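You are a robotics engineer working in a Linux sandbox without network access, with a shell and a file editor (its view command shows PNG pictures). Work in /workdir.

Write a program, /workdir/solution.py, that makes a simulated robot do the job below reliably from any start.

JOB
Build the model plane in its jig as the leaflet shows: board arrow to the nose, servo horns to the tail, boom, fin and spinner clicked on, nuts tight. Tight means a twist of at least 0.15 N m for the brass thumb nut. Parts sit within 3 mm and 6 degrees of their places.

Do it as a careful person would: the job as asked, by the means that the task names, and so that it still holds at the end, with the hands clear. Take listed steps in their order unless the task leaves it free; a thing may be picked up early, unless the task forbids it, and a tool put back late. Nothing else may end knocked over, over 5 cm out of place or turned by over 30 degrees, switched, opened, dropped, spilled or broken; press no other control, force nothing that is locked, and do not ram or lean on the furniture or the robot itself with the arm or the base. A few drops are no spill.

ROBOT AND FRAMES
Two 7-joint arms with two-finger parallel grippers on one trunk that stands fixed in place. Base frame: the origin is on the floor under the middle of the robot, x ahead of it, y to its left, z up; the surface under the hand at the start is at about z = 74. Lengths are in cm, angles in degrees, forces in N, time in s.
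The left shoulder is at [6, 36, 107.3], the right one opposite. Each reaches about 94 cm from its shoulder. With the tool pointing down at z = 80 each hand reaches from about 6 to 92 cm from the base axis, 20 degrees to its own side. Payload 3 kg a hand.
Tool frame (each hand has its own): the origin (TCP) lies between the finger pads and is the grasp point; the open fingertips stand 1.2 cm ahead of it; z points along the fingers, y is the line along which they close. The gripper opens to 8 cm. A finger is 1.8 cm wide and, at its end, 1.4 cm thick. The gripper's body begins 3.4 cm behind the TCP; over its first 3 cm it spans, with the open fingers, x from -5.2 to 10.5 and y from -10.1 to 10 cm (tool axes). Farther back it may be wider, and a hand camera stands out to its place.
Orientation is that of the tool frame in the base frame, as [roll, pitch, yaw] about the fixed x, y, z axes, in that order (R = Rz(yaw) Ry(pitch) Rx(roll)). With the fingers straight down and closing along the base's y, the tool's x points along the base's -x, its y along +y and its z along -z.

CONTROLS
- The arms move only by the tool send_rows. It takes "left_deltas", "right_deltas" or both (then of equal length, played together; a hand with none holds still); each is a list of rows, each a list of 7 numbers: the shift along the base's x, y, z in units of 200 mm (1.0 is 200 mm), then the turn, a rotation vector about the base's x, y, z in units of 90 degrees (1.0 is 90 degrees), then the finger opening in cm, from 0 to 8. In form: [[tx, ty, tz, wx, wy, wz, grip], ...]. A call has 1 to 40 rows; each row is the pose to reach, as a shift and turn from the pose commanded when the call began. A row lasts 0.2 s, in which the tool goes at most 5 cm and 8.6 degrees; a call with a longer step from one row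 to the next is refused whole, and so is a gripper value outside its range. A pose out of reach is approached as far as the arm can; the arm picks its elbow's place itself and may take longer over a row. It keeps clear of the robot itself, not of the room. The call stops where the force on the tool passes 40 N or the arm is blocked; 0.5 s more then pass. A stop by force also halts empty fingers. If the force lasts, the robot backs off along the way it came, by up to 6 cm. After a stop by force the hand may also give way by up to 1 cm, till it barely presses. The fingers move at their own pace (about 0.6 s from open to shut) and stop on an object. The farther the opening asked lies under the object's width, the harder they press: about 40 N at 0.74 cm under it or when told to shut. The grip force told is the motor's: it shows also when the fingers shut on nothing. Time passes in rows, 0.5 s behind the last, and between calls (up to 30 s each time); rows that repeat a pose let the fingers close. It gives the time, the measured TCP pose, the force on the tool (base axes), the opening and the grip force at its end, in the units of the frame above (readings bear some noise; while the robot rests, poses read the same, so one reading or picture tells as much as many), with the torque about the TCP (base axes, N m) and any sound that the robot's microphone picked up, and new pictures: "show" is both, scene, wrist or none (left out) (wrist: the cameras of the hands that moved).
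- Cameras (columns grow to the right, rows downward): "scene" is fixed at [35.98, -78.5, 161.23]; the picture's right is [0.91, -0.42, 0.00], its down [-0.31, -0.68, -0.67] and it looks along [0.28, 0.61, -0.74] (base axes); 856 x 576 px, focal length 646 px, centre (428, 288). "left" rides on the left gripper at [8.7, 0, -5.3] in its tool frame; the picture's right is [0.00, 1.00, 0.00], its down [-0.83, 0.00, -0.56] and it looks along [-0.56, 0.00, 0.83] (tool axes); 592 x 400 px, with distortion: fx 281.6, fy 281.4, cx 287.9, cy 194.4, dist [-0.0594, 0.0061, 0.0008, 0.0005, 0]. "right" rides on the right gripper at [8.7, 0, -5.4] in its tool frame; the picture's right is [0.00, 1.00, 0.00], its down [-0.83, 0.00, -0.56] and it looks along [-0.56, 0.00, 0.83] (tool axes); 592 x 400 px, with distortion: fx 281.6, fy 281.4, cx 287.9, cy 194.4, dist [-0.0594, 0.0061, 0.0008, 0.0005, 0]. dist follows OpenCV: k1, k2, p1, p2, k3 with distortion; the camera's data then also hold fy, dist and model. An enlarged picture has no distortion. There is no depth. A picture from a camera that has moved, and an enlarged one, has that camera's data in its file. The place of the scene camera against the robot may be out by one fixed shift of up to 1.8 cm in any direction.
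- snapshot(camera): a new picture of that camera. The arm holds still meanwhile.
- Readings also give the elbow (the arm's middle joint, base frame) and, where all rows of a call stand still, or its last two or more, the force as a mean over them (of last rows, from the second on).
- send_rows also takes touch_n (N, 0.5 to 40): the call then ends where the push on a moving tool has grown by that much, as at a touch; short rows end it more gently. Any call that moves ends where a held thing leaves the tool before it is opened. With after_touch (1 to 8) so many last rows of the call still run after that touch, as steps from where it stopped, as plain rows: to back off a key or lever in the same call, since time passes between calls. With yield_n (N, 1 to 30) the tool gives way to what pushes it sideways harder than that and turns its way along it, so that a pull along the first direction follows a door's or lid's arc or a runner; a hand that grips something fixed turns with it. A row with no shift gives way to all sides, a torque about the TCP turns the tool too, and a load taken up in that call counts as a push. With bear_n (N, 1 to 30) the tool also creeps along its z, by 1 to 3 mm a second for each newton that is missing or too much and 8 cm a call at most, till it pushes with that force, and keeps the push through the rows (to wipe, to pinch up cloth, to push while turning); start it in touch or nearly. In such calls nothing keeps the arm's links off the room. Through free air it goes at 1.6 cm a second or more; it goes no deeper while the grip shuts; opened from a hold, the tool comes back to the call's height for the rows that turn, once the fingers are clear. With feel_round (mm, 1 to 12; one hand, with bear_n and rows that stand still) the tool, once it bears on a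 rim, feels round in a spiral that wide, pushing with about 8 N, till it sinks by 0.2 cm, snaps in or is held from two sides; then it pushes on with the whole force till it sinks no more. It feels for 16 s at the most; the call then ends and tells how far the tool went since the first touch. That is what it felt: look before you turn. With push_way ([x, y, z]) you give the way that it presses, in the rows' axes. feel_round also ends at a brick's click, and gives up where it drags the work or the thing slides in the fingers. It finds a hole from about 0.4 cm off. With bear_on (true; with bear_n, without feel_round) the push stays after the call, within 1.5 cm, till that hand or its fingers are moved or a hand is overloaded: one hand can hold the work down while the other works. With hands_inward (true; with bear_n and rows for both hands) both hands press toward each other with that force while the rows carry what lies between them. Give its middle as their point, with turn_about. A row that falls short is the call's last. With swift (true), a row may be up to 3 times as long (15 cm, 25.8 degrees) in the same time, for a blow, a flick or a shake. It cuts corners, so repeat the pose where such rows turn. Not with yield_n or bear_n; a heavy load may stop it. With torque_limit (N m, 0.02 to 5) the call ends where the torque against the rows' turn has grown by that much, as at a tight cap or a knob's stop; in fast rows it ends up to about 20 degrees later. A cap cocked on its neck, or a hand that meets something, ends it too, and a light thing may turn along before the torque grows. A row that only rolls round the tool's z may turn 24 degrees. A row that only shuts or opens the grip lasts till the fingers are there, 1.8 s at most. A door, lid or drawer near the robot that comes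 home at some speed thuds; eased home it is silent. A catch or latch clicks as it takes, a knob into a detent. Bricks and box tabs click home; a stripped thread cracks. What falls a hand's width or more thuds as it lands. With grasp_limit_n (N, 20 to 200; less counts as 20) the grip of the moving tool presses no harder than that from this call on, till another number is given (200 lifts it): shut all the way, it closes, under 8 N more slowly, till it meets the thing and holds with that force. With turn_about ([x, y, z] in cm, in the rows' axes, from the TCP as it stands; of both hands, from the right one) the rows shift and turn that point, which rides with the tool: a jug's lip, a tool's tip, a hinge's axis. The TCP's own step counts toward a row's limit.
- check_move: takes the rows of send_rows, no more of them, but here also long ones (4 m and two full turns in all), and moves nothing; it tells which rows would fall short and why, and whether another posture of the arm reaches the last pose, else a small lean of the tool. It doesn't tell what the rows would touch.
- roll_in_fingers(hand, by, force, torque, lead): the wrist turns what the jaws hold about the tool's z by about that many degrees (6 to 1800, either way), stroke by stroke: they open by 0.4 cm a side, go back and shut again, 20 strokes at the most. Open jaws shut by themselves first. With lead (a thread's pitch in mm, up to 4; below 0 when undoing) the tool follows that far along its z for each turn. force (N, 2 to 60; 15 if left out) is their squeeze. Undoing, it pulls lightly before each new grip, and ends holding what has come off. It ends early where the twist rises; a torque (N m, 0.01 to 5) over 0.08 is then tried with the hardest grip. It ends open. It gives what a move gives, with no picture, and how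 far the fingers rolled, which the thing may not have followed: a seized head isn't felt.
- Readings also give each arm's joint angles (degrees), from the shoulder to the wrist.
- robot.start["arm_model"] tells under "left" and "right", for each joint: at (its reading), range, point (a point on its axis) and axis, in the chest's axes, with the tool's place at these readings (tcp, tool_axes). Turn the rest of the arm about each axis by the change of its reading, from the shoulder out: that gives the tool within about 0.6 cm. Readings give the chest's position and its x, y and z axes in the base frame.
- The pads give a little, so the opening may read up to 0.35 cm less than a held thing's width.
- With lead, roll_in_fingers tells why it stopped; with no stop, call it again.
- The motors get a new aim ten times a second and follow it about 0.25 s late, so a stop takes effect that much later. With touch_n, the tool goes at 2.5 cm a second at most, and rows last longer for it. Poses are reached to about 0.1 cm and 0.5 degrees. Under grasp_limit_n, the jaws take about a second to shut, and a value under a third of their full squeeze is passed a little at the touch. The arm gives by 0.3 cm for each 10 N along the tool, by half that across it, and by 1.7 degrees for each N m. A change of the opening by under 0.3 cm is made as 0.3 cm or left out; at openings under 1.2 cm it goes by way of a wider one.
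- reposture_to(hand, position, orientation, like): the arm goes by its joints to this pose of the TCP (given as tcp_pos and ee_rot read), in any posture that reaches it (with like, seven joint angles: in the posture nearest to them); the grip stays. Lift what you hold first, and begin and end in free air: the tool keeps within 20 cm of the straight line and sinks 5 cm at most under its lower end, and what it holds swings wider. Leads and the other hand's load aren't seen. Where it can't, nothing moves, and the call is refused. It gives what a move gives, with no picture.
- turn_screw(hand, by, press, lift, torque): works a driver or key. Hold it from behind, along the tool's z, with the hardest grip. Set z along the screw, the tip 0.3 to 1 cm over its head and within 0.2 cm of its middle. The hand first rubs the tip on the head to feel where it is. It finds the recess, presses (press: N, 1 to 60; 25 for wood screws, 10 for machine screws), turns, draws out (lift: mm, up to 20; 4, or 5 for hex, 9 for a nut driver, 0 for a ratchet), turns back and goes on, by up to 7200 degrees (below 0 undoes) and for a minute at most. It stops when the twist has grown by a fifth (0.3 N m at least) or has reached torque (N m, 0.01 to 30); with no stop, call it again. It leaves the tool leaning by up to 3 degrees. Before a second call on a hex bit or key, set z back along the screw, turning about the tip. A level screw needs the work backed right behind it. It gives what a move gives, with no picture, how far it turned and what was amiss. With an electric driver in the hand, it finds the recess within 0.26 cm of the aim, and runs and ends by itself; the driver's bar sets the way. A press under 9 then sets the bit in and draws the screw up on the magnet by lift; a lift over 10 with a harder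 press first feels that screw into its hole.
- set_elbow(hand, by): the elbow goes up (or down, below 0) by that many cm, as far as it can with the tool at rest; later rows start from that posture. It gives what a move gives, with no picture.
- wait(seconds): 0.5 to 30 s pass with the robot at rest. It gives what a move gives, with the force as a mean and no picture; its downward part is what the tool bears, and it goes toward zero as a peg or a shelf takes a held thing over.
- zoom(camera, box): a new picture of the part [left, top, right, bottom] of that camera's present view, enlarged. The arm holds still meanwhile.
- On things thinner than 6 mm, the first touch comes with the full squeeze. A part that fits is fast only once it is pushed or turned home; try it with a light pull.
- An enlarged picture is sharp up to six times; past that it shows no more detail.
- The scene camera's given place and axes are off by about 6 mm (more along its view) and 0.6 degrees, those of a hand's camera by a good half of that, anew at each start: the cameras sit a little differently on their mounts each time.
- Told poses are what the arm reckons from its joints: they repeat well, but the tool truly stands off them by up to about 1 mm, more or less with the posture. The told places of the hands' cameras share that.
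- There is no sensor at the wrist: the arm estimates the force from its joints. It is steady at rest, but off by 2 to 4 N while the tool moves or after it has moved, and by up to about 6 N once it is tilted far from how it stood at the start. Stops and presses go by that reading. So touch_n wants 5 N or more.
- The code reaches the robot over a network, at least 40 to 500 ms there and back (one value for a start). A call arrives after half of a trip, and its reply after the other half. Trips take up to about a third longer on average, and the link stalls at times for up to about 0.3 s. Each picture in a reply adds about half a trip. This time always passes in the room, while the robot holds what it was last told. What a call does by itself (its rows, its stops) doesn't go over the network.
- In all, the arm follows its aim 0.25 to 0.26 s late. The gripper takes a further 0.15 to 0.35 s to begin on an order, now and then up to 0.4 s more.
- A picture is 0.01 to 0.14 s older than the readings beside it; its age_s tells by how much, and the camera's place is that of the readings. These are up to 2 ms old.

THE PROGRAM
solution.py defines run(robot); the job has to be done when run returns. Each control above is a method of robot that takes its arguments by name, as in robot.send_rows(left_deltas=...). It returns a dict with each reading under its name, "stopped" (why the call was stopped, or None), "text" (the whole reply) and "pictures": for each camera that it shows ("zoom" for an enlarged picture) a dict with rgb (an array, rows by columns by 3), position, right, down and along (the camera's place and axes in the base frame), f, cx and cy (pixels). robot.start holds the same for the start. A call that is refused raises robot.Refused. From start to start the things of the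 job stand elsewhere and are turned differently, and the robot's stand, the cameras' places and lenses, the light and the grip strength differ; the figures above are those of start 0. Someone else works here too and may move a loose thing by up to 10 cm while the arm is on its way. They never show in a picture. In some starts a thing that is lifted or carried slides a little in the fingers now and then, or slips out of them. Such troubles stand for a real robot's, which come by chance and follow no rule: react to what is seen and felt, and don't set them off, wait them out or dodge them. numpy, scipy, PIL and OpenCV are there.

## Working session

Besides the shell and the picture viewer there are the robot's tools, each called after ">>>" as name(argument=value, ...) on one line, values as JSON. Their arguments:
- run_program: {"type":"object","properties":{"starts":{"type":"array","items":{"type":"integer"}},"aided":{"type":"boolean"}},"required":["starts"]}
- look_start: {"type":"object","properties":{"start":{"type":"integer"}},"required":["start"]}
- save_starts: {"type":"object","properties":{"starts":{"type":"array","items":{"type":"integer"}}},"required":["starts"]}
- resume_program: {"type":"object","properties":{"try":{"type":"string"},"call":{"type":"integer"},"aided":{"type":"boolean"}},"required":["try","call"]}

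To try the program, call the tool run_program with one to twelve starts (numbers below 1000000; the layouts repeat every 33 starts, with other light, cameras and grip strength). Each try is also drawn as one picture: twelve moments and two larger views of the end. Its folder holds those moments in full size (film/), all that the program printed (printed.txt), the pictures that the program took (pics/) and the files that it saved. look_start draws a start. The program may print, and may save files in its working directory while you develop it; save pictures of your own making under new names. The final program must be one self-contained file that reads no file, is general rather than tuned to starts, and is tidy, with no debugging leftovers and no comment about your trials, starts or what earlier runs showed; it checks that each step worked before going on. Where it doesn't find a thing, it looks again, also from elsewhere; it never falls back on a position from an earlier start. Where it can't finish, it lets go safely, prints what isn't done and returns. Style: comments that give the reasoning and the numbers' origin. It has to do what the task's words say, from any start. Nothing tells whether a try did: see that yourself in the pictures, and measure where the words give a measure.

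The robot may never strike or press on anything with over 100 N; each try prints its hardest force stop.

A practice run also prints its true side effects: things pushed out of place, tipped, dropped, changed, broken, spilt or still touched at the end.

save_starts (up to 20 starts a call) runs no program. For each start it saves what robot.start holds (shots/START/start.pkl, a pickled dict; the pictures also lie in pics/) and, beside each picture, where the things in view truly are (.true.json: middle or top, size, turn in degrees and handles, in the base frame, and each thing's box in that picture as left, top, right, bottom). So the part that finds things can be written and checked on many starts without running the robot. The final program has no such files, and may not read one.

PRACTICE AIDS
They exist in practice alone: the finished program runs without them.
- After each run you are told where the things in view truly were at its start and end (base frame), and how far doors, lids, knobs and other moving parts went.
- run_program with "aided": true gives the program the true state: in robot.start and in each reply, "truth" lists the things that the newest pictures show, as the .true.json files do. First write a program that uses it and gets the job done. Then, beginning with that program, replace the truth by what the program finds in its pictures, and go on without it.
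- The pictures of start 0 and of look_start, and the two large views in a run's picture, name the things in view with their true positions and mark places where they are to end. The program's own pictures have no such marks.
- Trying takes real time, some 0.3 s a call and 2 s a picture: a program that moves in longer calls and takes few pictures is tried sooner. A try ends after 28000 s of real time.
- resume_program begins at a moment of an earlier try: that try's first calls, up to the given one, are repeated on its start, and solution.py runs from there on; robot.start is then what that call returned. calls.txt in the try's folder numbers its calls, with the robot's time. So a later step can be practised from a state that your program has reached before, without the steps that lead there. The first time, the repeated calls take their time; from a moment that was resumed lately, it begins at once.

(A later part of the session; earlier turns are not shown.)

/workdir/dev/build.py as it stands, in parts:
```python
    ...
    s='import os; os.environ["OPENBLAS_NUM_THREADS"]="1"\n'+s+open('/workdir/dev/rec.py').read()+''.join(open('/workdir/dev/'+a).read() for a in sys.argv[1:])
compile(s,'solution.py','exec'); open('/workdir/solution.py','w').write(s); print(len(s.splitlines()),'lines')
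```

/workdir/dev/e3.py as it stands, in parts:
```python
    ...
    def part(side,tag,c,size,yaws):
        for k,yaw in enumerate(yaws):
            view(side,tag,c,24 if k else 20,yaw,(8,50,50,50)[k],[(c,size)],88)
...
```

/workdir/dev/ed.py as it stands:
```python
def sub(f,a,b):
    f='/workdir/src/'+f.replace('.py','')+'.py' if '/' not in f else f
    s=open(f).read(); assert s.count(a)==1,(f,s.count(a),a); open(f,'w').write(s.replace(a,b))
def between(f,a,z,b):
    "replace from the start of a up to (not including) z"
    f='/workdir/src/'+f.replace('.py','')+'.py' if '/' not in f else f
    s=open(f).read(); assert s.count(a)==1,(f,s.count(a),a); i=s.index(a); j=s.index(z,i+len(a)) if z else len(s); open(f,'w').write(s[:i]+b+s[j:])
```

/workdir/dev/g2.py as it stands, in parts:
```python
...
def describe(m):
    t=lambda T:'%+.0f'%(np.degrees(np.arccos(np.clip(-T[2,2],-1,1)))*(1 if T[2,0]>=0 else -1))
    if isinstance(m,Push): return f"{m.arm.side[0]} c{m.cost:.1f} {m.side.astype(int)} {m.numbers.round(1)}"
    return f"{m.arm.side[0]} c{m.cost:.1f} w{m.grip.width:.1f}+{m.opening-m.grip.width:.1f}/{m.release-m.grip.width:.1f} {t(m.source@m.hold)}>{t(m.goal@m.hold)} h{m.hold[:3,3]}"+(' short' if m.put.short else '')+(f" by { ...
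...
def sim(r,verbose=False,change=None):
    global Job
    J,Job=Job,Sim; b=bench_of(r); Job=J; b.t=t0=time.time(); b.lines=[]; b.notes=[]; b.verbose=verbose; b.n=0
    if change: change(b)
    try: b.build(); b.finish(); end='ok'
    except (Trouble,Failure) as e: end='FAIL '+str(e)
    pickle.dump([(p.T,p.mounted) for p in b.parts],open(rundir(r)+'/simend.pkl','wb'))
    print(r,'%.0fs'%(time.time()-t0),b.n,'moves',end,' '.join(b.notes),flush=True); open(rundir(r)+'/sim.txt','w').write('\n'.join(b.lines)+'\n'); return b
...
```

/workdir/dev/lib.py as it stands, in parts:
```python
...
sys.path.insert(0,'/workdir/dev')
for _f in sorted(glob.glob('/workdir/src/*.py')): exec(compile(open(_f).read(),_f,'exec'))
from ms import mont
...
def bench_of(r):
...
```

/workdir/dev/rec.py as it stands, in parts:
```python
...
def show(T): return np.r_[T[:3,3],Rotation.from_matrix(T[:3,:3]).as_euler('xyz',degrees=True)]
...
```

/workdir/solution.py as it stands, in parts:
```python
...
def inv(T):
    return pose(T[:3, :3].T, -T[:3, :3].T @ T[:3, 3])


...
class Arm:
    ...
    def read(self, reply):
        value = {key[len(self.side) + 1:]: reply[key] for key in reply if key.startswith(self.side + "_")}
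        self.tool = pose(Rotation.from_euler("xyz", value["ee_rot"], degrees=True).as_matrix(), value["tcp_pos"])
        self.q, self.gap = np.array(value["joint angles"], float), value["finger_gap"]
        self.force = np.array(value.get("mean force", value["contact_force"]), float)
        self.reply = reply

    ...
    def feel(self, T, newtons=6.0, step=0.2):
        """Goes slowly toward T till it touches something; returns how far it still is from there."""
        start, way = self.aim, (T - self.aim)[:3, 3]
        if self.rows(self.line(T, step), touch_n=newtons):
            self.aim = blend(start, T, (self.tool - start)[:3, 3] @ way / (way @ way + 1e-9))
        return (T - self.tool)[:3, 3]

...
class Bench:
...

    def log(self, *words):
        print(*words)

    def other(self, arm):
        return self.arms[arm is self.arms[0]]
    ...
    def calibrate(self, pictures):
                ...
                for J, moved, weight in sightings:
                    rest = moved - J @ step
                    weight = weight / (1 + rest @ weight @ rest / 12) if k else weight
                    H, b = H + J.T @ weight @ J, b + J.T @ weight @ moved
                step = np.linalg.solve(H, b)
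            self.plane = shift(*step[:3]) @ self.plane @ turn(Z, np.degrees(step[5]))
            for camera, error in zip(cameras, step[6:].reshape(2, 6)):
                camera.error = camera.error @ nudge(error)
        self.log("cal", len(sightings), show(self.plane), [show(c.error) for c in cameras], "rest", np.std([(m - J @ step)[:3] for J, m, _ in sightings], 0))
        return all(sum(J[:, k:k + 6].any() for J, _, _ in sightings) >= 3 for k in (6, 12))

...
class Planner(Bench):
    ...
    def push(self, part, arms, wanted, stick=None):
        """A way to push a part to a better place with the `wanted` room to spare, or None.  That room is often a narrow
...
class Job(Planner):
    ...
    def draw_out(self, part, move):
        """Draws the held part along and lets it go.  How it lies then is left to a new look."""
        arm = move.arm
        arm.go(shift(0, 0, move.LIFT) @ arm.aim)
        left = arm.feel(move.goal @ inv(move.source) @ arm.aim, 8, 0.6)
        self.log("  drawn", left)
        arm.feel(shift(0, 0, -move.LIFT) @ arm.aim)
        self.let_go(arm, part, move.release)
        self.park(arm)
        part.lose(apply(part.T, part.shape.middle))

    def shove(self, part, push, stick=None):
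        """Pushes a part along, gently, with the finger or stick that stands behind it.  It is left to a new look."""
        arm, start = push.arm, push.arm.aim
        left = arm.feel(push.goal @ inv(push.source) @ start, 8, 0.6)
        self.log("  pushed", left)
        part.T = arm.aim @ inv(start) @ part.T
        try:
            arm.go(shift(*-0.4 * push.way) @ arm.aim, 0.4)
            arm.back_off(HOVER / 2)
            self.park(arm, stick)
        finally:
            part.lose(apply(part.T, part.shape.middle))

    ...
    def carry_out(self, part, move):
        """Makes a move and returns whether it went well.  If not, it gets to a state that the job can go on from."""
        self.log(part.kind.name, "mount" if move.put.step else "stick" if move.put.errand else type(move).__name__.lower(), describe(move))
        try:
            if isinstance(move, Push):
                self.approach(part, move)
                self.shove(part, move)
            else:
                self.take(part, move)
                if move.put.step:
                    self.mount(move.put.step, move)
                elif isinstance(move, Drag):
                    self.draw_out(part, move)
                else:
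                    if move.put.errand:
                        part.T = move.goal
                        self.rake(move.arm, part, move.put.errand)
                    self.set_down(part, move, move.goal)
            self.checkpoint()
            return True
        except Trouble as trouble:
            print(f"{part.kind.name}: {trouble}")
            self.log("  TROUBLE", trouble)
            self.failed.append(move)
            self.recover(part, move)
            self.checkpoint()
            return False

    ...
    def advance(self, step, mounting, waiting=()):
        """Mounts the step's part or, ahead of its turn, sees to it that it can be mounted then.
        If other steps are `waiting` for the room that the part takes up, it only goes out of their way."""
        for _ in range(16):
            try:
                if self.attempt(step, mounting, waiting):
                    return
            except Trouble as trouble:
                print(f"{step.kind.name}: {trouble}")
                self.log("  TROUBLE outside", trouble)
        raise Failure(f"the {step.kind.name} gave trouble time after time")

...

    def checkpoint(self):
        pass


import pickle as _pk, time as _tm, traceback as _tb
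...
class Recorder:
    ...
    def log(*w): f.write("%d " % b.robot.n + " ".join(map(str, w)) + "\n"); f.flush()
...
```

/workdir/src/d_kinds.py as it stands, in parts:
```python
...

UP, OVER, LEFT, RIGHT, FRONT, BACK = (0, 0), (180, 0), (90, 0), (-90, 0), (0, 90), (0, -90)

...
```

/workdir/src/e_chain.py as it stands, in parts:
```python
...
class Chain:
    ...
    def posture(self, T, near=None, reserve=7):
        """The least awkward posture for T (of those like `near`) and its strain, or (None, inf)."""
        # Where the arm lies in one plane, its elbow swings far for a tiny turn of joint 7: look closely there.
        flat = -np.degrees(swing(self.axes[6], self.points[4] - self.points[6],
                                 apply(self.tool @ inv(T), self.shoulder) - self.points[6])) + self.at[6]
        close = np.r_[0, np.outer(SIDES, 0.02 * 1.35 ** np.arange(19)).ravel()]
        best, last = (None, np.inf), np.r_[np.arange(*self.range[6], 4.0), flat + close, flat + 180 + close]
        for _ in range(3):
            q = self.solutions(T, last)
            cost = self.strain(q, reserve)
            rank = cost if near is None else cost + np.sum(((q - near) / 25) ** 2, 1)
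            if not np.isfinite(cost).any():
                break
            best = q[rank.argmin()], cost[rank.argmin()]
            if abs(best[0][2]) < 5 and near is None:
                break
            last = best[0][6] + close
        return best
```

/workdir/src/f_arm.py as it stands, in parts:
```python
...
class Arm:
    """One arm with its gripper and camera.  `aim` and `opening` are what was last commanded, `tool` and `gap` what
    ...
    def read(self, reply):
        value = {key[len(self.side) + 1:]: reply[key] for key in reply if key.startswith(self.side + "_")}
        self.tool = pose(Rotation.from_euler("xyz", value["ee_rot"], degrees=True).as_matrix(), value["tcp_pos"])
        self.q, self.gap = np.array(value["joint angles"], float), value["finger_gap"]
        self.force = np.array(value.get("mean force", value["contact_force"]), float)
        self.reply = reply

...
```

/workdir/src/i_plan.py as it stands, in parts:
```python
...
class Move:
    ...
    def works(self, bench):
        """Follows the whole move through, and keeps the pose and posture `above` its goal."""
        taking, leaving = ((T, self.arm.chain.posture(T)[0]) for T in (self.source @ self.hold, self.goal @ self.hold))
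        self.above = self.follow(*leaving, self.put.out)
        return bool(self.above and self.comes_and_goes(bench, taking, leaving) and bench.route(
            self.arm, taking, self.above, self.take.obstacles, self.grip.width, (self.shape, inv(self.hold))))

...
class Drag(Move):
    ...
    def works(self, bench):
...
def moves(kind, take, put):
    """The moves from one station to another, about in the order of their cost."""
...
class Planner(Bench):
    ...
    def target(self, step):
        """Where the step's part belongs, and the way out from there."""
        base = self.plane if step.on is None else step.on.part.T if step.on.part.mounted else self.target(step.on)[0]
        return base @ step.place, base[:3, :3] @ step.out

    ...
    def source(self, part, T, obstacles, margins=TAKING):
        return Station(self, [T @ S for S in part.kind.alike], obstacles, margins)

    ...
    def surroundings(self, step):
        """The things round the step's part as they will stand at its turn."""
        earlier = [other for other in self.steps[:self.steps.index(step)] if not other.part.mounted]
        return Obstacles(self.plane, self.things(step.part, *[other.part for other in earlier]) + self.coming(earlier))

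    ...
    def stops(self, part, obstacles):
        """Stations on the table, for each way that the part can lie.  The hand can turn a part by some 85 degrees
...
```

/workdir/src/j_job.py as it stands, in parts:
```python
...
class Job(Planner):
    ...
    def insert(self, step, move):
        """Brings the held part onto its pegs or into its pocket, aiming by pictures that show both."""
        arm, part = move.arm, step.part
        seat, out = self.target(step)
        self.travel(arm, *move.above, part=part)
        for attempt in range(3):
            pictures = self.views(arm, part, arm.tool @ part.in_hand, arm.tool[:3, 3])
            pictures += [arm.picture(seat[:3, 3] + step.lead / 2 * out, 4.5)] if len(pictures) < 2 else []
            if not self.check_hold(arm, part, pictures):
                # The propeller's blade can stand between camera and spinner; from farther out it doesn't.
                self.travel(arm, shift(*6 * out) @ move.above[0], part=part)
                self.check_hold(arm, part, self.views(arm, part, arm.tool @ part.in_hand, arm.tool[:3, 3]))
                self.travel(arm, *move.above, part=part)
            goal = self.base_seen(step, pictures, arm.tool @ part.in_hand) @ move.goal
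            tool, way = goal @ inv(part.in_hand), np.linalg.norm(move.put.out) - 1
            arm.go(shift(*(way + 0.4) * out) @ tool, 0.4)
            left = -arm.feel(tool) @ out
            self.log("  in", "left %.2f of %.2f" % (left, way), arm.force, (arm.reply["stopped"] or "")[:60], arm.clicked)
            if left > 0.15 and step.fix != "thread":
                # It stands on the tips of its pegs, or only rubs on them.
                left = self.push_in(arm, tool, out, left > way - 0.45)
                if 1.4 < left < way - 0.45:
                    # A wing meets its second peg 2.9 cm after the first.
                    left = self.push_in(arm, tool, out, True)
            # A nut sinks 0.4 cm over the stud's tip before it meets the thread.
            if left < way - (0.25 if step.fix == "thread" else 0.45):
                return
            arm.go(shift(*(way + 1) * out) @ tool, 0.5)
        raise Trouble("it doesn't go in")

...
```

```bash
cd /workdir; python - <<'E'
exec(open('/workdir/dev/ed.py').read())
sub('j_job','''        left = arm.feel(move.goal @ inv(move.source) @ arm.aim, 8, 0.6)
        self.log("  drawn", left)''','''        arm.feel(move.goal @ inv(move.source) @ arm.aim, 8, 0.6)
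        self.log("  drawn", arm.reply["stopped"])''')
sub('j_job','''        left = arm.feel(push.goal @ inv(push.source) @ start, 8, 0.6)
        self.log("  pushed", left)''','''        arm.feel(push.goal @ inv(push.source) @ start, 8, 0.6)
        self.log("  pushed", arm.reply["stopped"])''')
sub('j_job','for _ in range(16):','for _ in range(24):')
E
cat > dev/head.py <<'E'
"""Builds the model plane in its jig, in the leaflet's order.

The hand cameras first take stock: they find the jig, the leaflet and the twenty parts by their colours and fit
measured shapes to the edges in the pictures.  For each step an arm and a grip are then planned that have room both
where the part lies and where it goes; a part that lies awkwardly is first set down elsewhere, drawn or pushed.
Each part is looked at again before it is gripped, in the fingers, and in its place.  Whatever is found moved,
or slips out, is searched for and taken anew.
"""

E
cat > dev/final.py <<'E'
"the final solution.py: the sources without their logging"
import glob,re,ast,builtins,sys
s=open('/workdir/dev/head.py').read()+''.join(open(f).read() for f in sorted(glob.glob('/workdir/src/*.py')))+open('/workdir/dev/tail.py').read()
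s=s.replace('''    def log(self, *words):
        print(*words)

''','').replace('''
    def checkpoint(self):
        pass
''','')
s=''.join(l for l in s.splitlines(True) if not re.match(r'\s*self\.(log|checkpoint)\(',l))
assert 'self.log' not in s and 'checkpoint' not in s
tree=ast.parse(s)
# unused locals, unused definitions, unknown names
for f in ast.walk(tree):
    if isinstance(f,ast.FunctionDef):
        st={n.id for n in ast.walk(f) if isinstance(n,ast.Name) and isinstance(n.ctx,ast.Store)}|{a.arg for a in f.args.args}
        ld={n.id for n in ast.walk(f) if isinstance(n,ast.Name) and isinstance(n.ctx,ast.Load)}
        if st-ld-{'_','self'}: print('unused in',f.name,st-ld-{'_','self'})
loads={n.id for n in ast.walk(tree) if isinstance(n,ast.Name) and isinstance(n.ctx,ast.Load)}
attrs={n.attr for n in ast.walk(tree) if isinstance(n,ast.Attribute) and isinstance(n.ctx,ast.Load)}
defs={n.name for n in ast.walk(tree) if isinstance(n,(ast.FunctionDef,ast.ClassDef))}
stores={n.id for n in ast.walk(tree) if isinstance(n,ast.Name) and isinstance(n.ctx,ast.Store)}
astores={n.attr for n in ast.walk(tree) if isinstance(n,ast.Attribute) and isinstance(n.ctx,ast.Store)}
args={n.arg for n in ast.walk(tree) if isinstance(n,ast.arg)}|{n.name for n in ast.walk(tree) if isinstance(n,ast.ExceptHandler)}
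imports={(a.asname or a.name) for n in ast.walk(tree) if isinstance(n,(ast.Import,ast.ImportFrom)) for a in n.names}
print('never used:',{d for d in (defs|stores|imports)-loads-attrs if not d.startswith('__')}-{'run','_'},'attributes:',astores-attrs)
print('unknown:',loads-defs-stores-args-imports-set(dir(builtins)))
print(len(s.splitlines()),'lines, longest',max(map(len,s.splitlines())))
open(sys.argv[1] if len(sys.argv)>1 else '/workdir/solution.py','w').write(s)
E
python dev/final.py /tmp/final.py; awk 'length>130' /tmp/final.py | wc -l;  awk 'length>120' /tmp/final.py | wc -l; tail -22 /tmp/final.py
```

```text
unused in insert {'attempt'}
never used: {'BACK'} attributes: {'force'}
unknown: set()
2647 lines, longest 141
14
72

    def finish(self):
        """Lets go of what is still held, takes the hands clear and tells what isn't done."""
        for arm in self.arms if self.plane is not None else ():
            try:
                self.lay_down(arm)
                self.park(arm)
            except Trouble as trouble:
                print(f"The {arm.side} hand isn't clear: {trouble}")
        left = [step.kind.name for step in self.steps if not step.part.mounted]
        print(f"Not mounted: {', '.join(left)}." if left else "The plane is built.")


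def run(robot):
    job = Job(robot)
    try:
        job.take_stock()
        job.build()
    except (Trouble, Failure) as reason:
        print(f"The job can't be finished: {reason}.")
    finally:
        job.finish()
```

```bash
cd /workdir; python - <<'E'
exec(open('/workdir/dev/ed.py').read())
sub('j_job','for attempt in range(3):','for _ in range(3):')
sub('d_kinds','UP, OVER, LEFT, RIGHT, FRONT, BACK = (0, 0), (180, 0), (90, 0), (-90, 0), (0, 90), (0, -90)','UP, OVER, LEFT, RIGHT, FRONT = (0, 0), (180, 0), (90, 0), (-90, 0), (0, 90)')
sub('f_arm','''        self.force = np.array(value.get("mean force", value["contact_force"]), float)
''','')
E
cat >> dev/rec.py <<'E'
Arm.force = property(lambda a: np.array(a.reply.get(a.side + "_mean force", a.reply[a.side + "_contact_force"]), float))
E
python dev/final.py /tmp/final.py; awk 'length>128 {print FILENAME":"FNR": "$0}' src/*.py | grep -v self.log
```

```text
never used: set() attributes: set()
unknown: set()
2646 lines, longest 141
src/c_vision.py:91:                     cuts = front[:, None] + (back - front[:, None]) * (front[:, None, 2:] - 1) / (front[:, None, 2:] - back[:, 2:])
src/c_vision.py:111:         shade = cv2.morphologyEx(np.where(hidden | (saturation > 0.3), 9, value), cv2.MORPH_OPEN, np.ones((size, size), np.uint8))
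src/e_chain.py:13: PALM = Shape([slab([(s * x, z) for s in SIDES for x, z in ((1.8, -3.4), (2.1, -4.2), (2.7, -9))], -10.3, 10.3, "white", turn(X, 90)),
src/e_chain.py:78:         return np.linalg.norm(elbow - shoulder) + np.linalg.norm(wrist - elbow) - np.hypot(np.hypot(x, y) - np.hypot(u, v), z - w)
src/g_grip.py:84:         covered = np.min([(np.abs(x - self.sideways[:, None]) < 0.78).astype(float) @ (np.abs(z[:, None] - self.deeper - 0.3) < 0.8)
src/g_grip.py:107:             costs[fits & (self.deeper < margin.travel(local, self.width, self.sideways, self.deeper[-1])[:, None])] = margin.cost
src/h_bench.py:214:         trials = [self.plane @ shift(x, y, 0) @ turn(Z, a) for x in range(-12, 9) for y in np.arange(17, 31, 0.5) for a in range(-6, 7, 2)]
src/h_bench.py:256:                     if merit >= most - 0.4 * abs(most) and len(rivals) < 6 and not any(kind.same(T, other, 0.5, 8) for _, other in rivals):
src/h_bench.py:261:                     rivals += [(rivals[0][0], kind.grounded(shift(*middle) @ S @ kind.rests[0] @ shift(*-kind.shape.middle), table))
src/h_bench.py:267:                 places.append(max(((fit.proof + 0.6 * share + 0.4 * min(most, 1), fit) for fit, share in fits), key=lambda f: f[0]))
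src/h_bench.py:283:         patterns = [Pattern(kind.shape, rest, key, side=side) for rest in kind.rests for key in kind.keys for side in kind.halves]
src/h_bench.py:286:                  for merit, _, T in candidates([pattern], views, self.plane[2, 3] + z, lambda at: near.query(at)[0] < kind.shape.radius + 1)]
src/i_plan.py:13:     down, tilt = np.degrees(np.arccos(np.clip(-R[..., 2, 2], -1, 1))), np.degrees(np.arcsin(np.minimum(np.abs(R[..., 2, 1]), 1)))
src/i_plan.py:103:                     and bench.route(arm, back, parked, self.put.obstacles.beside(self.shape, self.goal), self.release, self.stick))
src/i_plan.py:189:         for along, back in ((0, 0), (1, 0), *between[1::3], (0, 2), (0, 4), (0, HOVER), (1, 2), (1, 4), *between[::3], *between[2::3]):
src/i_plan.py:295:         spots = apply(self.plane, list(itertools.product(np.arange(-52, 46, 2.0), np.arange(-38 + part.shape.radius, 20, 2), [0])))
src/i_plan.py:301:             reach, apart = (np.linalg.norm((spots - point)[:, :2], axis=1) for point in (arm.chain.shoulder, self.other(arm).parking[:3, 3]))
src/i_plan.py:318:                     poses = [part.kind.grounded(shift(*spot) @ S @ rock @ centred, table) for S in spins(count) for rock in rocks]
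src/i_plan.py:367:         anywhere = next((move for stop in via for move in itertools.islice(moves(part.kind, take, stop), 12) if move.works(self)), None)
src/i_plan.py:423:         return next((push for _, least, push in sorted(tries, key=lambda t: -t[0]) if least > wanted and push.works(self)), None)
src/j_job.py:384:         sticks = [other for kind in (BOOM, BRIDGE) for other in self.parts if other.kind is kind and other is not part and not other.mounted]
src/j_job.py:459:                 T = part.kind.grounded(shift(*self.spots(part, self.obstacles(part))[0] - apply(T, part.shape.middle)) @ T, table)
```

```bash
cd /workdir; timeout 570 tail --pid=$(pgrep -f "xargs -P2" | head -1) -f /dev/null; ls -la --time-style=full-iso runs/04[3]_*/sim.txt runs/039_*/sim.txt 2>/dev/null | awk '{print $7,$9}'; cat sims.out
```

```text
07:18:40.754230140 runs/039_start134/sim.txt
07:20:42.687882475 runs/039_start148/sim.txt
07:21:20.654516199 runs/039_start151/sim.txt
07:15:48.866323137 runs/043_start141/sim.txt
07:23:24.065956326 runs/043_start144/sim.txt
07:18:38.387964224 runs/043_start150/sim.txt
The plane is built.
043_start141 119s 28 moves ok [48s spacer push r c1.6] [9s motor drag l c5.3]
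Traceback (most recent call last):
  File "<string>", line 2, in <module>
    import sys; sys.argv=['x']; exec(open('/workdir/dev/g2.py').read()); sim('039_start132')
                                                                         ~~~^^^^^^^^^^^^^^^^
  File "<string>", line 51, in sim
  File "/workdir/src/j_job.py", line 505, in build
    self.advance(step, True)
    ~~~~~~~~~~~~^^^^^^^^^^^^
  File "/workdir/src/j_job.py", line 434, in advance
    if self.attempt(step, mounting, waiting):
       ~~~~~~~~~~~~^^^^^^^^^^^^^^^^^^^^^^^^^
  File "/workdir/src/j_job.py", line 424, in attempt
    return self.carry_out(part, move) and bool(part.mounted or waiting)
           ~~~~~~~~~~~~~~^^^^^^^^^^^^
  File "/workdir/src/j_job.py", line 342, in carry_out
    self.shove(part, move)
    ~~~~~~~~~~^^^^^^^^^^^^
  File "/workdir/src/j_job.py", line 212, in shove
    self.log("  pushed", arm.reply["stopped"])
                         ~~~~~~~~~^^^^^^^^^^^
KeyError: 'stopped'
Traceback (most recent call last):
  File "<string>", line 2, in <module>
    import sys; sys.argv=['x']; exec(open('/workdir/dev/g2.py').read()); sim('039_start133')
                                                                         ~~~^^^^^^^^^^^^^^^^
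  File "<string>", line 51, in sim
  File "/workdir/src/j_job.py", line 502, in build
    self.advance(later, False)
    ~~~~~~~~~~~~^^^^^^^^^^^^^^
  File "/workdir/src/j_job.py", line 434, in advance
    if self.attempt(step, mounting, waiting):
       ~~~~~~~~~~~~^^^^^^^^^^^^^^^^^^^^^^^^^
  File "/workdir/src/j_job.py", line 424, in attempt
    return self.carry_out(part, move) and bool(part.mounted or waiting)
           ~~~~~~~~~~~~~~^^^^^^^^^^^^
  File "/workdir/src/j_job.py", line 348, in carry_out
    self.draw_out(part, move)
    ~~~~~~~~~~~~~^^^^^^^^^^^^
  File "<string>", line 28, in draw_out
  File "/workdir/src/j_job.py", line 202, in draw_out
    self.log("  drawn", arm.reply["stopped"])
                        ~~~~~~~~~^^^^^^^^^^^
KeyError: 'stopped'
The plane is built.
043_start150 288s 29 moves ok [192s battery move l c5.0] [3s battery move l c5.3] [48s spinner push r c2.2] [3s boom move l c5.7]
The plane is built.
039_start134 56s 27 moves ok [17s boom move r c5.3]
Traceback (most recent call last):
  File "<string>", line 2, in <module>
    import sys; sys.argv=['x']; exec(open('/workdir/dev/g2.py').read()); sim('039_start136')
                                                                         ~~~^^^^^^^^^^^^^^^^
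  File "<string>", line 51, in sim
  File "/workdir/src/j_job.py", line 505, in build
    self.advance(step, True)
    ~~~~~~~~~~~~^^^^^^^^^^^^
  File "/workdir/src/j_job.py", line 434, in advance
    if self.attempt(step, mounting, waiting):
       ~~~~~~~~~~~~^^^^^^^^^^^^^^^^^^^^^^^^^
  File "/workdir/src/j_job.py", line 424, in attempt
    return self.carry_out(part, move) and bool(part.mounted or waiting)
           ~~~~~~~~~~~~~~^^^^^^^^^^^^
  File "/workdir/src/j_job.py", line 348, in carry_out
    self.draw_out(part, move)
    ~~~~~~~~~~~~~^^^^^^^^^^^^
  File "<string>", line 28, in draw_out
  File "/workdir/src/j_job.py", line 202, in draw_out
    self.log("  drawn", arm.reply["stopped"])
                        ~~~~~~~~~^^^^^^^^^^^
KeyError: 'stopped'
Traceback (most recent call last):
  File "<string>", line 2, in <module>
    import sys; sys.argv=['x']; exec(open('/workdir/dev/g2.py').read()); sim('039_start135')
                                                                         ~~~^^^^^^^^^^^^^^^^
  File "<string>", line 51, in sim
  File "/workdir/src/j_job.py", line 505, in build
    self.advance(step, True)
    ~~~~~~~~~~~~^^^^^^^^^^^^
  File "/workdir/src/j_job.py", line 434, in advance
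    if self.attempt(step, mounting, waiting):
       ~~~~~~~~~~~~^^^^^^^^^^^^^^^^^^^^^^^^^
  File "/workdir/src/j_job.py", line 424, in attempt
    return self.carry_out(part, move) and bool(part.mounted or waiting)
           ~~~~~~~~~~~~~~^^^^^^^^^^^^
  File "/workdir/src/j_job.py", line 342, in carry_out
    self.shove(part, move)
    ~~~~~~~~~~^^^^^^^^^^^^
  File "/workdir/src/j_job.py", line 212, in shove
    self.log("  pushed", arm.reply["stopped"])
                         ~~~~~~~~~^^^^^^^^^^^
KeyError: 'stopped'
Traceback (most recent call last):
  File "<string>", line 2, in <module>
    import sys; sys.argv=['x']; exec(open('/workdir/dev/g2.py').read()); sim('039_start137')
                                                                         ~~~^^^^^^^^^^^^^^^^
  File "<string>", line 51, in sim
  File "/workdir/src/j_job.py", line 502, in build
    self.advance(later, False)
    ~~~~~~~~~~~~^^^^^^^^^^^^^^
  File "/workdir/src/j_job.py", line 434, in advance
    if self.attempt(step, mounting, waiting):
       ~~~~~~~~~~~~^^^^^^^^^^^^^^^^^^^^^^^^^
  File "/workdir/src/j_job.py", line 424, in attempt
    return self.carry_out(part, move) and bool(part.mounted or waiting)
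           ~~~~~~~~~~~~~~^^^^^^^^^^^^
  File "/workdir/src/j_job.py", line 348, in carry_out
    self.draw_out(part, move)
    ~~~~~~~~~~~~~^^^^^^^^^^^^
  File "<string>", line 28, in draw_out
  File "/workdir/src/j_job.py", line 202, in draw_out
    self.log("  drawn", arm.reply["stopped"])
                        ~~~~~~~~~^^^^^^^^^^^
KeyError: 'stopped'
Traceback (most recent call last):
  File "<string>", line 2, in <module>
    import sys; sys.argv=['x']; exec(open('/workdir/dev/g2.py').read()); sim('039_start139')
                                                                         ~~~^^^^^^^^^^^^^^^^
  File "<string>", line 51, in sim
  File "/workdir/src/j_job.py", line 502, in build
    self.advance(later, False)
    ~~~~~~~~~~~~^^^^^^^^^^^^^^
  File "/workdir/src/j_job.py", line 434, in advance
    if self.attempt(step, mounting, waiting):
       ~~~~~~~~~~~~^^^^^^^^^^^^^^^^^^^^^^^^^
  File "/workdir/src/j_job.py", line 424, in attempt
    return self.carry_out(part, move) and bool(part.mounted or waiting)
           ~~~~~~~~~~~~~~^^^^^^^^^^^^
  File "/workdir/src/j_job.py", line 348, in carry_out
    self.draw_out(part, move)
    ~~~~~~~~~~~~~^^^^^^^^^^^^
  File "<string>", line 28, in draw_out
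  File "/workdir/src/j_job.py", line 202, in draw_out
    self.log("  drawn", arm.reply["stopped"])
                        ~~~~~~~~~^^^^^^^^^^^
KeyError: 'stopped'
Traceback (most recent call last):
  File "<string>", line 2, in <module>
    import sys; sys.argv=['x']; exec(open('/workdir/dev/g2.py').read()); sim('039_start140')
                                                                         ~~~^^^^^^^^^^^^^^^^
  File "<string>", line 51, in sim
  File "/workdir/src/j_job.py", line 502, in build
    self.advance(later, False)
    ~~~~~~~~~~~~^^^^^^^^^^^^^^
  File "/workdir/src/j_job.py", line 434, in advance
    if self.attempt(step, mounting, waiting):
       ~~~~~~~~~~~~^^^^^^^^^^^^^^^^^^^^^^^^^
  File "/workdir/src/j_job.py", line 424, in attempt
    return self.carry_out(part, move) and bool(part.mounted or waiting)
           ~~~~~~~~~~~~~~^^^^^^^^^^^^
  File "/workdir/src/j_job.py", line 348, in carry_out
    self.draw_out(part, move)
    ~~~~~~~~~~~~~^^^^^^^^^^^^
  File "<string>", line 28, in draw_out
  File "/workdir/src/j_job.py", line 202, in draw_out
    self.log("  drawn", arm.reply["stopped"])
                        ~~~~~~~~~^^^^^^^^^^^
KeyError: 'stopped'
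The plane is built.
039_start148 51s 26 moves ok 
Traceback (most recent call last):
  File "<string>", line 2, in <module>
    import sys; sys.argv=['x']; exec(open('/workdir/dev/g2.py').read()); sim('039_start153')
                                                                         ~~~^^^^^^^^^^^^^^^^
  File "<string>", line 51, in sim
  File "/workdir/src/j_job.py", line 502, in build
    self.advance(later, False)
    ~~~~~~~~~~~~^^^^^^^^^^^^^^
  File "/workdir/src/j_job.py", line 434, in advance
    if self.attempt(step, mounting, waiting):
       ~~~~~~~~~~~~^^^^^^^^^^^^^^^^^^^^^^^^^
  File "/workdir/src/j_job.py", line 424, in attempt
    return self.carry_out(part, move) and bool(part.mounted or waiting)
           ~~~~~~~~~~~~~~^^^^^^^^^^^^
  File "/workdir/src/j_job.py", line 348, in carry_out
    self.draw_out(part, move)
    ~~~~~~~~~~~~~^^^^^^^^^^^^
  File "<string>", line 28, in draw_out
  File "/workdir/src/j_job.py", line 202, in draw_out
    self.log("  drawn", arm.reply["stopped"])
                        ~~~~~~~~~^^^^^^^^^^^
KeyError: 'stopped'
The plane is built.
039_start151 73s 25 moves ok [26s boom move r c2.0]
Traceback (most recent call last):
  File "<string>", line 2, in <module>
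    import sys; sys.argv=['x']; exec(open('/workdir/dev/g2.py').read()); sim('043_start138')
                                                                         ~~~^^^^^^^^^^^^^^^^
  File "<string>", line 51, in sim
  File "/workdir/src/j_job.py", line 502, in build
    self.advance(later, False)
    ~~~~~~~~~~~~^^^^^^^^^^^^^^
  File "/workdir/src/j_job.py", line 434, in advance
    if self.attempt(step, mounting, waiting):
       ~~~~~~~~~~~~^^^^^^^^^^^^^^^^^^^^^^^^^
  File "/workdir/src/j_job.py", line 424, in attempt
    return self.carry_out(part, move) and bool(part.mounted or waiting)
           ~~~~~~~~~~~~~~^^^^^^^^^^^^
  File "/workdir/src/j_job.py", line 348, in carry_out
    self.draw_out(part, move)
    ~~~~~~~~~~~~~^^^^^^^^^^^^
  File "<string>", line 28, in draw_out
  File "/workdir/src/j_job.py", line 202, in draw_out
    self.log("  drawn", arm.reply["stopped"])
                        ~~~~~~~~~^^^^^^^^^^^
KeyError: 'stopped'
Traceback (most recent call last):
  File "<string>", line 2, in <module>
    import sys; sys.argv=['x']; exec(open('/workdir/dev/g2.py').read()); sim('043_start142')
                                                                         ~~~^^^^^^^^^^^^^^^^
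  File "<string>", line 51, in sim
  File "/workdir/src/j_job.py", line 505, in build
    self.advance(step, True)
    ~~~~~~~~~~~~^^^^^^^^^^^^
  File "/workdir/src/j_job.py", line 434, in advance
    if self.attempt(step, mounting, waiting):
       ~~~~~~~~~~~~^^^^^^^^^^^^^^^^^^^^^^^^^
  File "/workdir/src/j_job.py", line 424, in attempt
    return self.carry_out(part, move) and bool(part.mounted or waiting)
           ~~~~~~~~~~~~~~^^^^^^^^^^^^
  File "/workdir/src/j_job.py", line 348, in carry_out
    self.draw_out(part, move)
    ~~~~~~~~~~~~~^^^^^^^^^^^^
  File "<string>", line 28, in draw_out
  File "/workdir/src/j_job.py", line 202, in draw_out
    self.log("  drawn", arm.reply["stopped"])
                        ~~~~~~~~~^^^^^^^^^^^
KeyError: 'stopped'
Traceback (most recent call last):
  File "<string>", line 2, in <module>
    import sys; sys.argv=['x']; exec(open('/workdir/dev/g2.py').read()); sim('043_start143')
                                                                         ~~~^^^^^^^^^^^^^^^^
  File "<string>", line 51, in sim
  File "/workdir/src/j_job.py", line 502, in build
    self.advance(later, False)
    ~~~~~~~~~~~~^^^^^^^^^^^^^^
  File "/workdir/src/j_job.py", line 434, in advance
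    if self.attempt(step, mounting, waiting):
       ~~~~~~~~~~~~^^^^^^^^^^^^^^^^^^^^^^^^^
  File "/workdir/src/j_job.py", line 424, in attempt
    return self.carry_out(part, move) and bool(part.mounted or waiting)
           ~~~~~~~~~~~~~~^^^^^^^^^^^^
  File "/workdir/src/j_job.py", line 348, in carry_out
    self.draw_out(part, move)
    ~~~~~~~~~~~~~^^^^^^^^^^^^
  File "<string>", line 28, in draw_out
  File "/workdir/src/j_job.py", line 202, in draw_out
    self.log("  drawn", arm.reply["stopped"])
                        ~~~~~~~~~^^^^^^^^^^^
KeyError: 'stopped'
Traceback (most recent call last):
  File "<string>", line 2, in <module>
    import sys; sys.argv=['x']; exec(open('/workdir/dev/g2.py').read()); sim('039_start154')
                                                                         ~~~^^^^^^^^^^^^^^^^
  File "<string>", line 51, in sim
  File "/workdir/src/j_job.py", line 502, in build
    self.advance(later, False)
    ~~~~~~~~~~~~^^^^^^^^^^^^^^
  File "/workdir/src/j_job.py", line 434, in advance
    if self.attempt(step, mounting, waiting):
       ~~~~~~~~~~~~^^^^^^^^^^^^^^^^^^^^^^^^^
  File "/workdir/src/j_job.py", line 424, in attempt
    return self.carry_out(part, move) and bool(part.mounted or waiting)
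           ~~~~~~~~~~~~~~^^^^^^^^^^^^
  File "/workdir/src/j_job.py", line 348, in carry_out
    self.draw_out(part, move)
    ~~~~~~~~~~~~~^^^^^^^^^^^^
  File "<string>", line 28, in draw_out
  File "/workdir/src/j_job.py", line 202, in draw_out
    self.log("  drawn", arm.reply["stopped"])
                        ~~~~~~~~~^^^^^^^^^^^
KeyError: 'stopped'
The plane is built.
043_start144 71s 28 moves ok [27s boom move l c3.1]
Traceback (most recent call last):
  File "<string>", line 2, in <module>
    import sys; sys.argv=['x']; exec(open('/workdir/dev/g2.py').read()); sim('043_start145')
                                                                         ~~~^^^^^^^^^^^^^^^^
  File "<string>", line 51, in sim
  File "/workdir/src/j_job.py", line 502, in build
    self.advance(later, False)
    ~~~~~~~~~~~~^^^^^^^^^^^^^^
  File "/workdir/src/j_job.py", line 434, in advance
    if self.attempt(step, mounting, waiting):
       ~~~~~~~~~~~~^^^^^^^^^^^^^^^^^^^^^^^^^
  File "/workdir/src/j_job.py", line 424, in attempt
    return self.carry_out(part, move) and bool(part.mounted or waiting)
           ~~~~~~~~~~~~~~^^^^^^^^^^^^
  File "/workdir/src/j_job.py", line 348, in carry_out
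    self.draw_out(part, move)
    ~~~~~~~~~~~~~^^^^^^^^^^^^
  File "<string>", line 28, in draw_out
  File "/workdir/src/j_job.py", line 202, in draw_out
    self.log("  drawn", arm.reply["stopped"])
                        ~~~~~~~~~^^^^^^^^^^^
KeyError: 'stopped'
Traceback (most recent call last):
  File "<string>", line 2, in <module>
    import sys; sys.argv=['x']; exec(open('/workdir/dev/g2.py').read()); sim('043_start147')
                                                                         ~~~^^^^^^^^^^^^^^^^
  File "<string>", line 51, in sim
  File "/workdir/src/j_job.py", line 502, in build
    self.advance(later, False)
    ~~~~~~~~~~~~^^^^^^^^^^^^^^
  File "/workdir/src/j_job.py", line 434, in advance
    if self.attempt(step, mounting, waiting):
       ~~~~~~~~~~~~^^^^^^^^^^^^^^^^^^^^^^^^^
  File "/workdir/src/j_job.py", line 424, in attempt
    return self.carry_out(part, move) and bool(part.mounted or waiting)
           ~~~~~~~~~~~~~~^^^^^^^^^^^^
  File "/workdir/src/j_job.py", line 348, in carry_out
    self.draw_out(part, move)
    ~~~~~~~~~~~~~^^^^^^^^^^^^
  File "<string>", line 28, in draw_out
  File "/workdir/src/j_job.py", line 202, in draw_out
    self.log("  drawn", arm.reply["stopped"])
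                        ~~~~~~~~~^^^^^^^^^^^
KeyError: 'stopped'
Traceback (most recent call last):
  File "<string>", line 2, in <module>
    import sys; sys.argv=['x']; exec(open('/workdir/dev/g2.py').read()); sim('043_start146')
                                                                         ~~~^^^^^^^^^^^^^^^^
  File "<string>", line 51, in sim
  File "/workdir/src/j_job.py", line 502, in build
    self.advance(later, False)
    ~~~~~~~~~~~~^^^^^^^^^^^^^^
  File "/workdir/src/j_job.py", line 434, in advance
    if self.attempt(step, mounting, waiting):
       ~~~~~~~~~~~~^^^^^^^^^^^^^^^^^^^^^^^^^
  File "/workdir/src/j_job.py", line 424, in attempt
    return self.carry_out(part, move) and bool(part.mounted or waiting)
           ~~~~~~~~~~~~~~^^^^^^^^^^^^
  File "/workdir/src/j_job.py", line 348, in carry_out
    self.draw_out(part, move)
    ~~~~~~~~~~~~~^^^^^^^^^^^^
  File "<string>", line 28, in draw_out
  File "/workdir/src/j_job.py", line 202, in draw_out
    self.log("  drawn", arm.reply["stopped"])
                        ~~~~~~~~~^^^^^^^^^^^
KeyError: 'stopped'
Traceback (most recent call last):
  File "<string>", line 2, in <module>
    import sys; sys.argv=['x']; exec(open('/workdir/dev/g2.py').read()); sim('043_start149')
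                                                                         ~~~^^^^^^^^^^^^^^^^
  File "<string>", line 51, in sim
  File "/workdir/src/j_job.py", line 505, in build
    self.advance(step, True)
    ~~~~~~~~~~~~^^^^^^^^^^^^
  File "/workdir/src/j_job.py", line 434, in advance
    if self.attempt(step, mounting, waiting):
       ~~~~~~~~~~~~^^^^^^^^^^^^^^^^^^^^^^^^^
  File "/workdir/src/j_job.py", line 424, in attempt
    return self.carry_out(part, move) and bool(part.mounted or waiting)
           ~~~~~~~~~~~~~~^^^^^^^^^^^^
  File "/workdir/src/j_job.py", line 342, in carry_out
    self.shove(part, move)
    ~~~~~~~~~~^^^^^^^^^^^^
  File "/workdir/src/j_job.py", line 212, in shove
    self.log("  pushed", arm.reply["stopped"])
                         ~~~~~~~~~^^^^^^^^^^^
KeyError: 'stopped'
Traceback (most recent call last):
  File "<string>", line 2, in <module>
    import sys; sys.argv=['x']; exec(open('/workdir/dev/g2.py').read()); sim('043_start152')
                                                                         ~~~^^^^^^^^^^^^^^^^
  File "<string>", line 51, in sim
  File "/workdir/src/j_job.py", line 505, in build
    self.advance(step, True)
    ~~~~~~~~~~~~^^^^^^^^^^^^
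  File "/workdir/src/j_job.py", line 434, in advance
    if self.attempt(step, mounting, waiting):
       ~~~~~~~~~~~~^^^^^^^^^^^^^^^^^^^^^^^^^
  File "/workdir/src/j_job.py", line 424, in attempt
    return self.carry_out(part, move) and bool(part.mounted or waiting)
           ~~~~~~~~~~~~~~^^^^^^^^^^^^
  File "/workdir/src/j_job.py", line 342, in carry_out
    self.shove(part, move)
    ~~~~~~~~~~^^^^^^^^^^^^
  File "/workdir/src/j_job.py", line 212, in shove
    self.log("  pushed", arm.reply["stopped"])
                         ~~~~~~~~~^^^^^^^^^^^
KeyError: 'stopped'
```

```bash
cd /workdir; sed -i 's/self.log("  drawn", arm.reply\["stopped"\])/self.log("  drawn", arm.reply.get("stopped"))/; s/self.log("  pushed", arm.reply\["stopped"\])/self.log("  pushed", arm.reply.get("stopped"))/' src/j_job.py
cat > dev/sims.sh <<'E'
#!/bin/bash
cd /workdir; printf "%s\n" "$@" | xargs -P2 -I{} python -c "
import sys; sys.argv=['x']; exec(open('/workdir/dev/g2.py').read()); sim('{}')" 2>&1 | grep --line-buffered -v "^ \|^The plane\|^Traceback" | stdbuf -oL cut -c1-400
E
(dev/sims.sh 039_start132 039_start133 039_start135 039_start136 039_start137 039_start139 039_start140 039_start153 039_start154 043_start138 043_start142 043_start143 043_start145 043_start146 043_start147 043_start149 043_start152 > sims.out 2>&1 &) ; cat runs/043_start150/sim.txt | cut -c1-160 | head -20; grep -v "^[0-9]*   " runs/043_start150/log.txt | sed -n 20,40p | cut -c1-160; ls runs | grep -E "start(18|51|84|117|150)$"
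```

```text
 1.1s servo mount l c2.2 w1.3+1.2/0.2 +30>+30 h[0.76 0.   2.62]
 2.3s servo mount l c1.8 w1.3+1.2/0.2 +20>+20 h[-0.44  0.    2.52]
 2.8s receiver move l c1.9 w2.2+1.2/0.7 -10>-10 h[ 0.   -1.74  1.52]
 1.8s receiver mount l c0.8 w4.0+1.2/0.7 -0>-0 h[0. 0. 2.]
192.4s battery move l c5.0 w6.2+1.2/0.7 -30>+60 h[0.   1.53 1.68]
 2.7s battery move l c5.3 w6.2+0.6/0.7 +60>-30 h[ 0.   -1.23  1.67]
 1.2s battery mount l c0.9 w3.0+1.2/0.7 -0>-0 h[0.  0.  2.2]
 1.4s spacer mount r c3.4 w1.2+0.6/0.2 -10>-10 h[-0.34  0.    1.6 ]
 2.3s spacer mount l c1.4 w1.2+1.2/0.2 +0>-0 h[0.3  0.   1.55]
 1.1s spacer mount l c0.2 w1.2+1.2/0.7 +0>+0 h[-0.   0.   1.4]
 1.0s spacer mount l c0.2 w1.2+1.2/0.7 -0>-0 h[-0.   0.   1.4]
 1.0s board mount r c1.7 w5.0+1.2/0.2 +0>+0 h[0.  0.  1.4]
47.9s spinner push r c2.2 [ 0 -1  0] [-14.4 -12.    1.    4.    1.    0.4   9.5]
 2.8s boom move l c5.7 w2.9+1.2/0.7 -30>+60 h[-13.6    0.63   4.15]
 1.0s boom mount l c0.4 w2.0+1.2/0.7 -0>+0 h[0.   0.   1.45]
 1.0s tailplane mount l c0.5 w1.6+1.2/0.7 -0>+0 h[0.   0.   1.65]
 2.0s fin move r c0.0 w4.4+1.2/0.7 +4>+4 h[0.   0.45 0.62]
 1.5s fin mount l c2.9 w4.4+1.2/0.7 +46>-50 h[0.   1.17 1.15] short
 1.3s fin mount l c1.3 w1.8+0.7/0.7 +20>+20 h[1.55 0.   1.69]
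 0.9s red-tipped wing mount r c0.8 w1.8+1.2/0.7 -0>+0 h[0.  0.  3.2]
30 thumb nut          merit 1.97 0.94/0.77 [ 52.44  11.81  73.91  -0.04   0.   178.32]
30 thumb nut          merit 0.96 0.82/0.79 [ 30.71   0.65  73.93   0.01   0.02 -23.7 ]
30 spacer             merit 0.92 0.92/0.69 [  54.4    25.14   73.88   -0.01    0.01 -128.2 ]
30 spacer             merit 0.82 0.94/0.74 [ 83.26  -9.3   73.91  -0.03   0.02 155.78]
30 spacer             merit 0.73 0.91/0.71 [  79.24   22.86   73.89   -0.01    0.02 -167.62]
30 spacer             merit 0.70 0.96/0.70 [58.77 40.39 73.88 -0.   -0.01 92.7 ]
30 servo              merit 1.02 0.86/0.62 0.81/0.62 [ 73.73  24.01  73.96   0.04   0.04 -64.93]
30 servo              merit 0.36 0.82/0.59 [32.87 22.29 73.94 -0.01 -0.03 99.96]
30 servo              merit 0.02 0.58/0.24 [  94.5     2.78   74.03   -0.      0.   -100.8 ]
30 servo              merit 0.02 0.54/0.25 [96.36  4.64 74.02  0.02 -0.05 11.85]
30 servo              merit 0.02 0.53/0.25 [  94.47    3.01   73.96   -0.01   -0.02 -105.6 ]
30 spinner            merit 1.23 0.91/0.75 0.78/0.44 0.76/0.44 0.85/0.52 0.91/0.38 0.91/0.44 0.91/0.44 0.91/0.44 0.91/0.41 0.91/0.41 0.91/0.32 0.91/0.74 0.91/0.
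30 spinner            merit 0.07 0.72/0.31 0.76/0.29 0.72/0.33 0.72/0.32 0.72/0.26 0.72/0.27 0.72/0.32 0.72/0.28 0.72/0.30 0.72/0.30 0.72/0.29 0.72/0.29 0.72/0.
30 spinner            merit 0.07 0.75/0.44 0.79/0.45 0.75/0.39 0.75/0.36 0.75/0.32 0.75/0.36 0.75/0.39 0.75/0.38 0.75/0.42 0.75/0.43 0.75/0.41 0.75/0.35 0.75/0.
30 spinner            merit 0.04 0.68/0.36 0.68/0.32 0.68/0.46 0.68/0.32 0.68/0.37 0.68/0.39 0.68/0.41 0.68/0.43 0.68/0.43 0.68/0.46 0.68/0.42 0.68/0.42 0.68/0.
30 servo mount l c2.2 w1.3+1.2/0.2 +30>+30 h[0.76 0.   2.62]
50 servo mount r c1.7 w1.3+1.2/0.2 +20>+20 h[-0.44  0.    2.52]
72 receiver move l c1.9 w2.2+1.2/0.7 -10>-10 h[ 0.   -1.74  1.52]
83 receiver           merit 0.48 0.91/0.46 0.91/0.47 0.89/0.48 0.85/0.47 0.81/0.31 [ 76.98  -2.38  75.29 171.68  89.92 110.27]
83 receiver           merit 0.25 0.80/0.40 0.83/0.42 0.77/0.41 0.78/0.32 0.75/0.39 [  77.02   -4.24   75.89   90.      0.1  -156.68]
83 receiver blocked by bridge
032_start51
035_start84
043_start150
```

```bash
cd /workdir; grep "battery" runs/035_start84/log.txt runs/032_start51/log.txt runs/043_start150/log.txt | cut -c1-200;  cat > /tmp/a.py <<'E'
import sys; sys.argv=['x']; exec(open('/workdir/dev/g2.py').read())
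b=bench_of('043_start150')
for s in b.steps[:3]: s.part.T=b.target(s)[0]; s.part.mounted=True
step=b.steps[3]; part=step.part; print(show(part.T), show(inv(b.plane)@part.T))
ob=b.surroundings(step); take=b.source(part,part.T,ob)
t=time.time()
via=b.stops(part,ob)
n=0
for stop in via:
    ms=list(itertools.islice(moves(part.kind,take,stop),80)); ok=[m for m in ms[:20] if m.works(b)]
    print(show(inv(b.plane)@stop.poses[0]),len(ms),len(ok),[describe(m) for m in ok[:1]],round(time.time()-t))
E
python /tmp/a.py
```

```text
runs/035_start84/log.txt:30 battery            merit 0.20 0.88/0.60 [83.33 44.64 74.03 -0.01 -0.   -0.68]
runs/035_start84/log.txt:110 battery move l c1.3 w6.2+1.2/0.7 +10>+10 h[ 0.   -0.08  1.55]
runs/035_start84/log.txt:127 battery mount l c0.9 w3.0+1.2/0.7 +0>-0 h[-0.   0.   2.2]
runs/032_start51/log.txt:30 battery            merit 0.19 0.87/0.86 [ 83.17  44.63  74.02   0.01   0.   179.22]
runs/043_start150/log.txt:30 battery            merit 0.21 0.90/0.60 [83.15 44.96 74.01 -0.01 -0.01 -0.57]
[83.15 44.96 74.03 -0.01 -0.01 -0.57] [-53.32  21.17   0.    -0.01  -0.01  89.39]
[  4.   -32.53  -0.     0.    -0.    89.96] 80 0 [] 33
[   4.    -32.53    2.2  -180.     -0.     89.96] 0 0 [] 33
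[  3.47 -32.53   2.44 166.    -0.    89.96] 0 0 [] 33
[  2.9  -32.53   1.5   90.    -0.    89.96] 10 9 ['l c5.0 w6.2+1.2/0.7 -30>+60 h[0.   1.53 1.68]'] 43
[  2.57 -32.53   1.4   76.    -0.    89.96] 19 19 ['l c2.6 w6.2+1.2/0.7 +40>-36 h[0.   0.55 1.75]'] 61
[-10.   -12.53  -0.     0.    -0.    89.96] 80 0 [] 96
[ -10.    -12.53    2.2  -180.     -0.     89.96] 0 0 [] 96
[-10.53 -12.53   2.44 166.    -0.    89.96] 0 0 [] 96
[-11.1  -12.53   1.5   90.    -0.    89.96] 3 3 ['l c5.5 w6.2+1.2/0.7 -30>+60 h[0.   1.53 1.68]'] 100
[-11.43 -12.53   1.4   76.    -0.    89.96] 9 9 ['l c3.6 w6.2+1.2/0.7 +50>-26 h[0.   0.33 2.03]'] 110
[-52.   -16.53   0.     0.    -0.    89.96] 80 0 [] 151
[ -52.    -16.53    2.2  -180.     -0.     89.96] 0 0 [] 151
[-52.53 -16.53   2.44 166.    -0.    89.96] 0 0 [] 151
[-53.1  -16.53   1.5   90.    -0.    89.96] 10 6 ['l c4.7 w6.2+1.2/0.7 -30>+60 h[0.   1.53 1.68]'] 158
[-53.43 -16.53   1.4   76.    -0.    89.96] 19 12 ['l c2.7 w6.2+1.2/0.7 -30>+46 h[0.   0.33 1.67]'] 171
[ 42.   -16.53  -0.     0.    -0.    89.96] 0 0 [] 171
[  42.    -16.53    2.2  -180.     -0.     89.96] 0 0 [] 171
[ 41.47 -16.53   2.44 166.    -0.    89.96] 0 0 [] 171
[ 40.9  -16.53   1.5   90.    -0.    89.96] 0 0 [] 171
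[ 40.57 -16.53   1.4   76.    -0.    89.96] 0 0 [] 171
```

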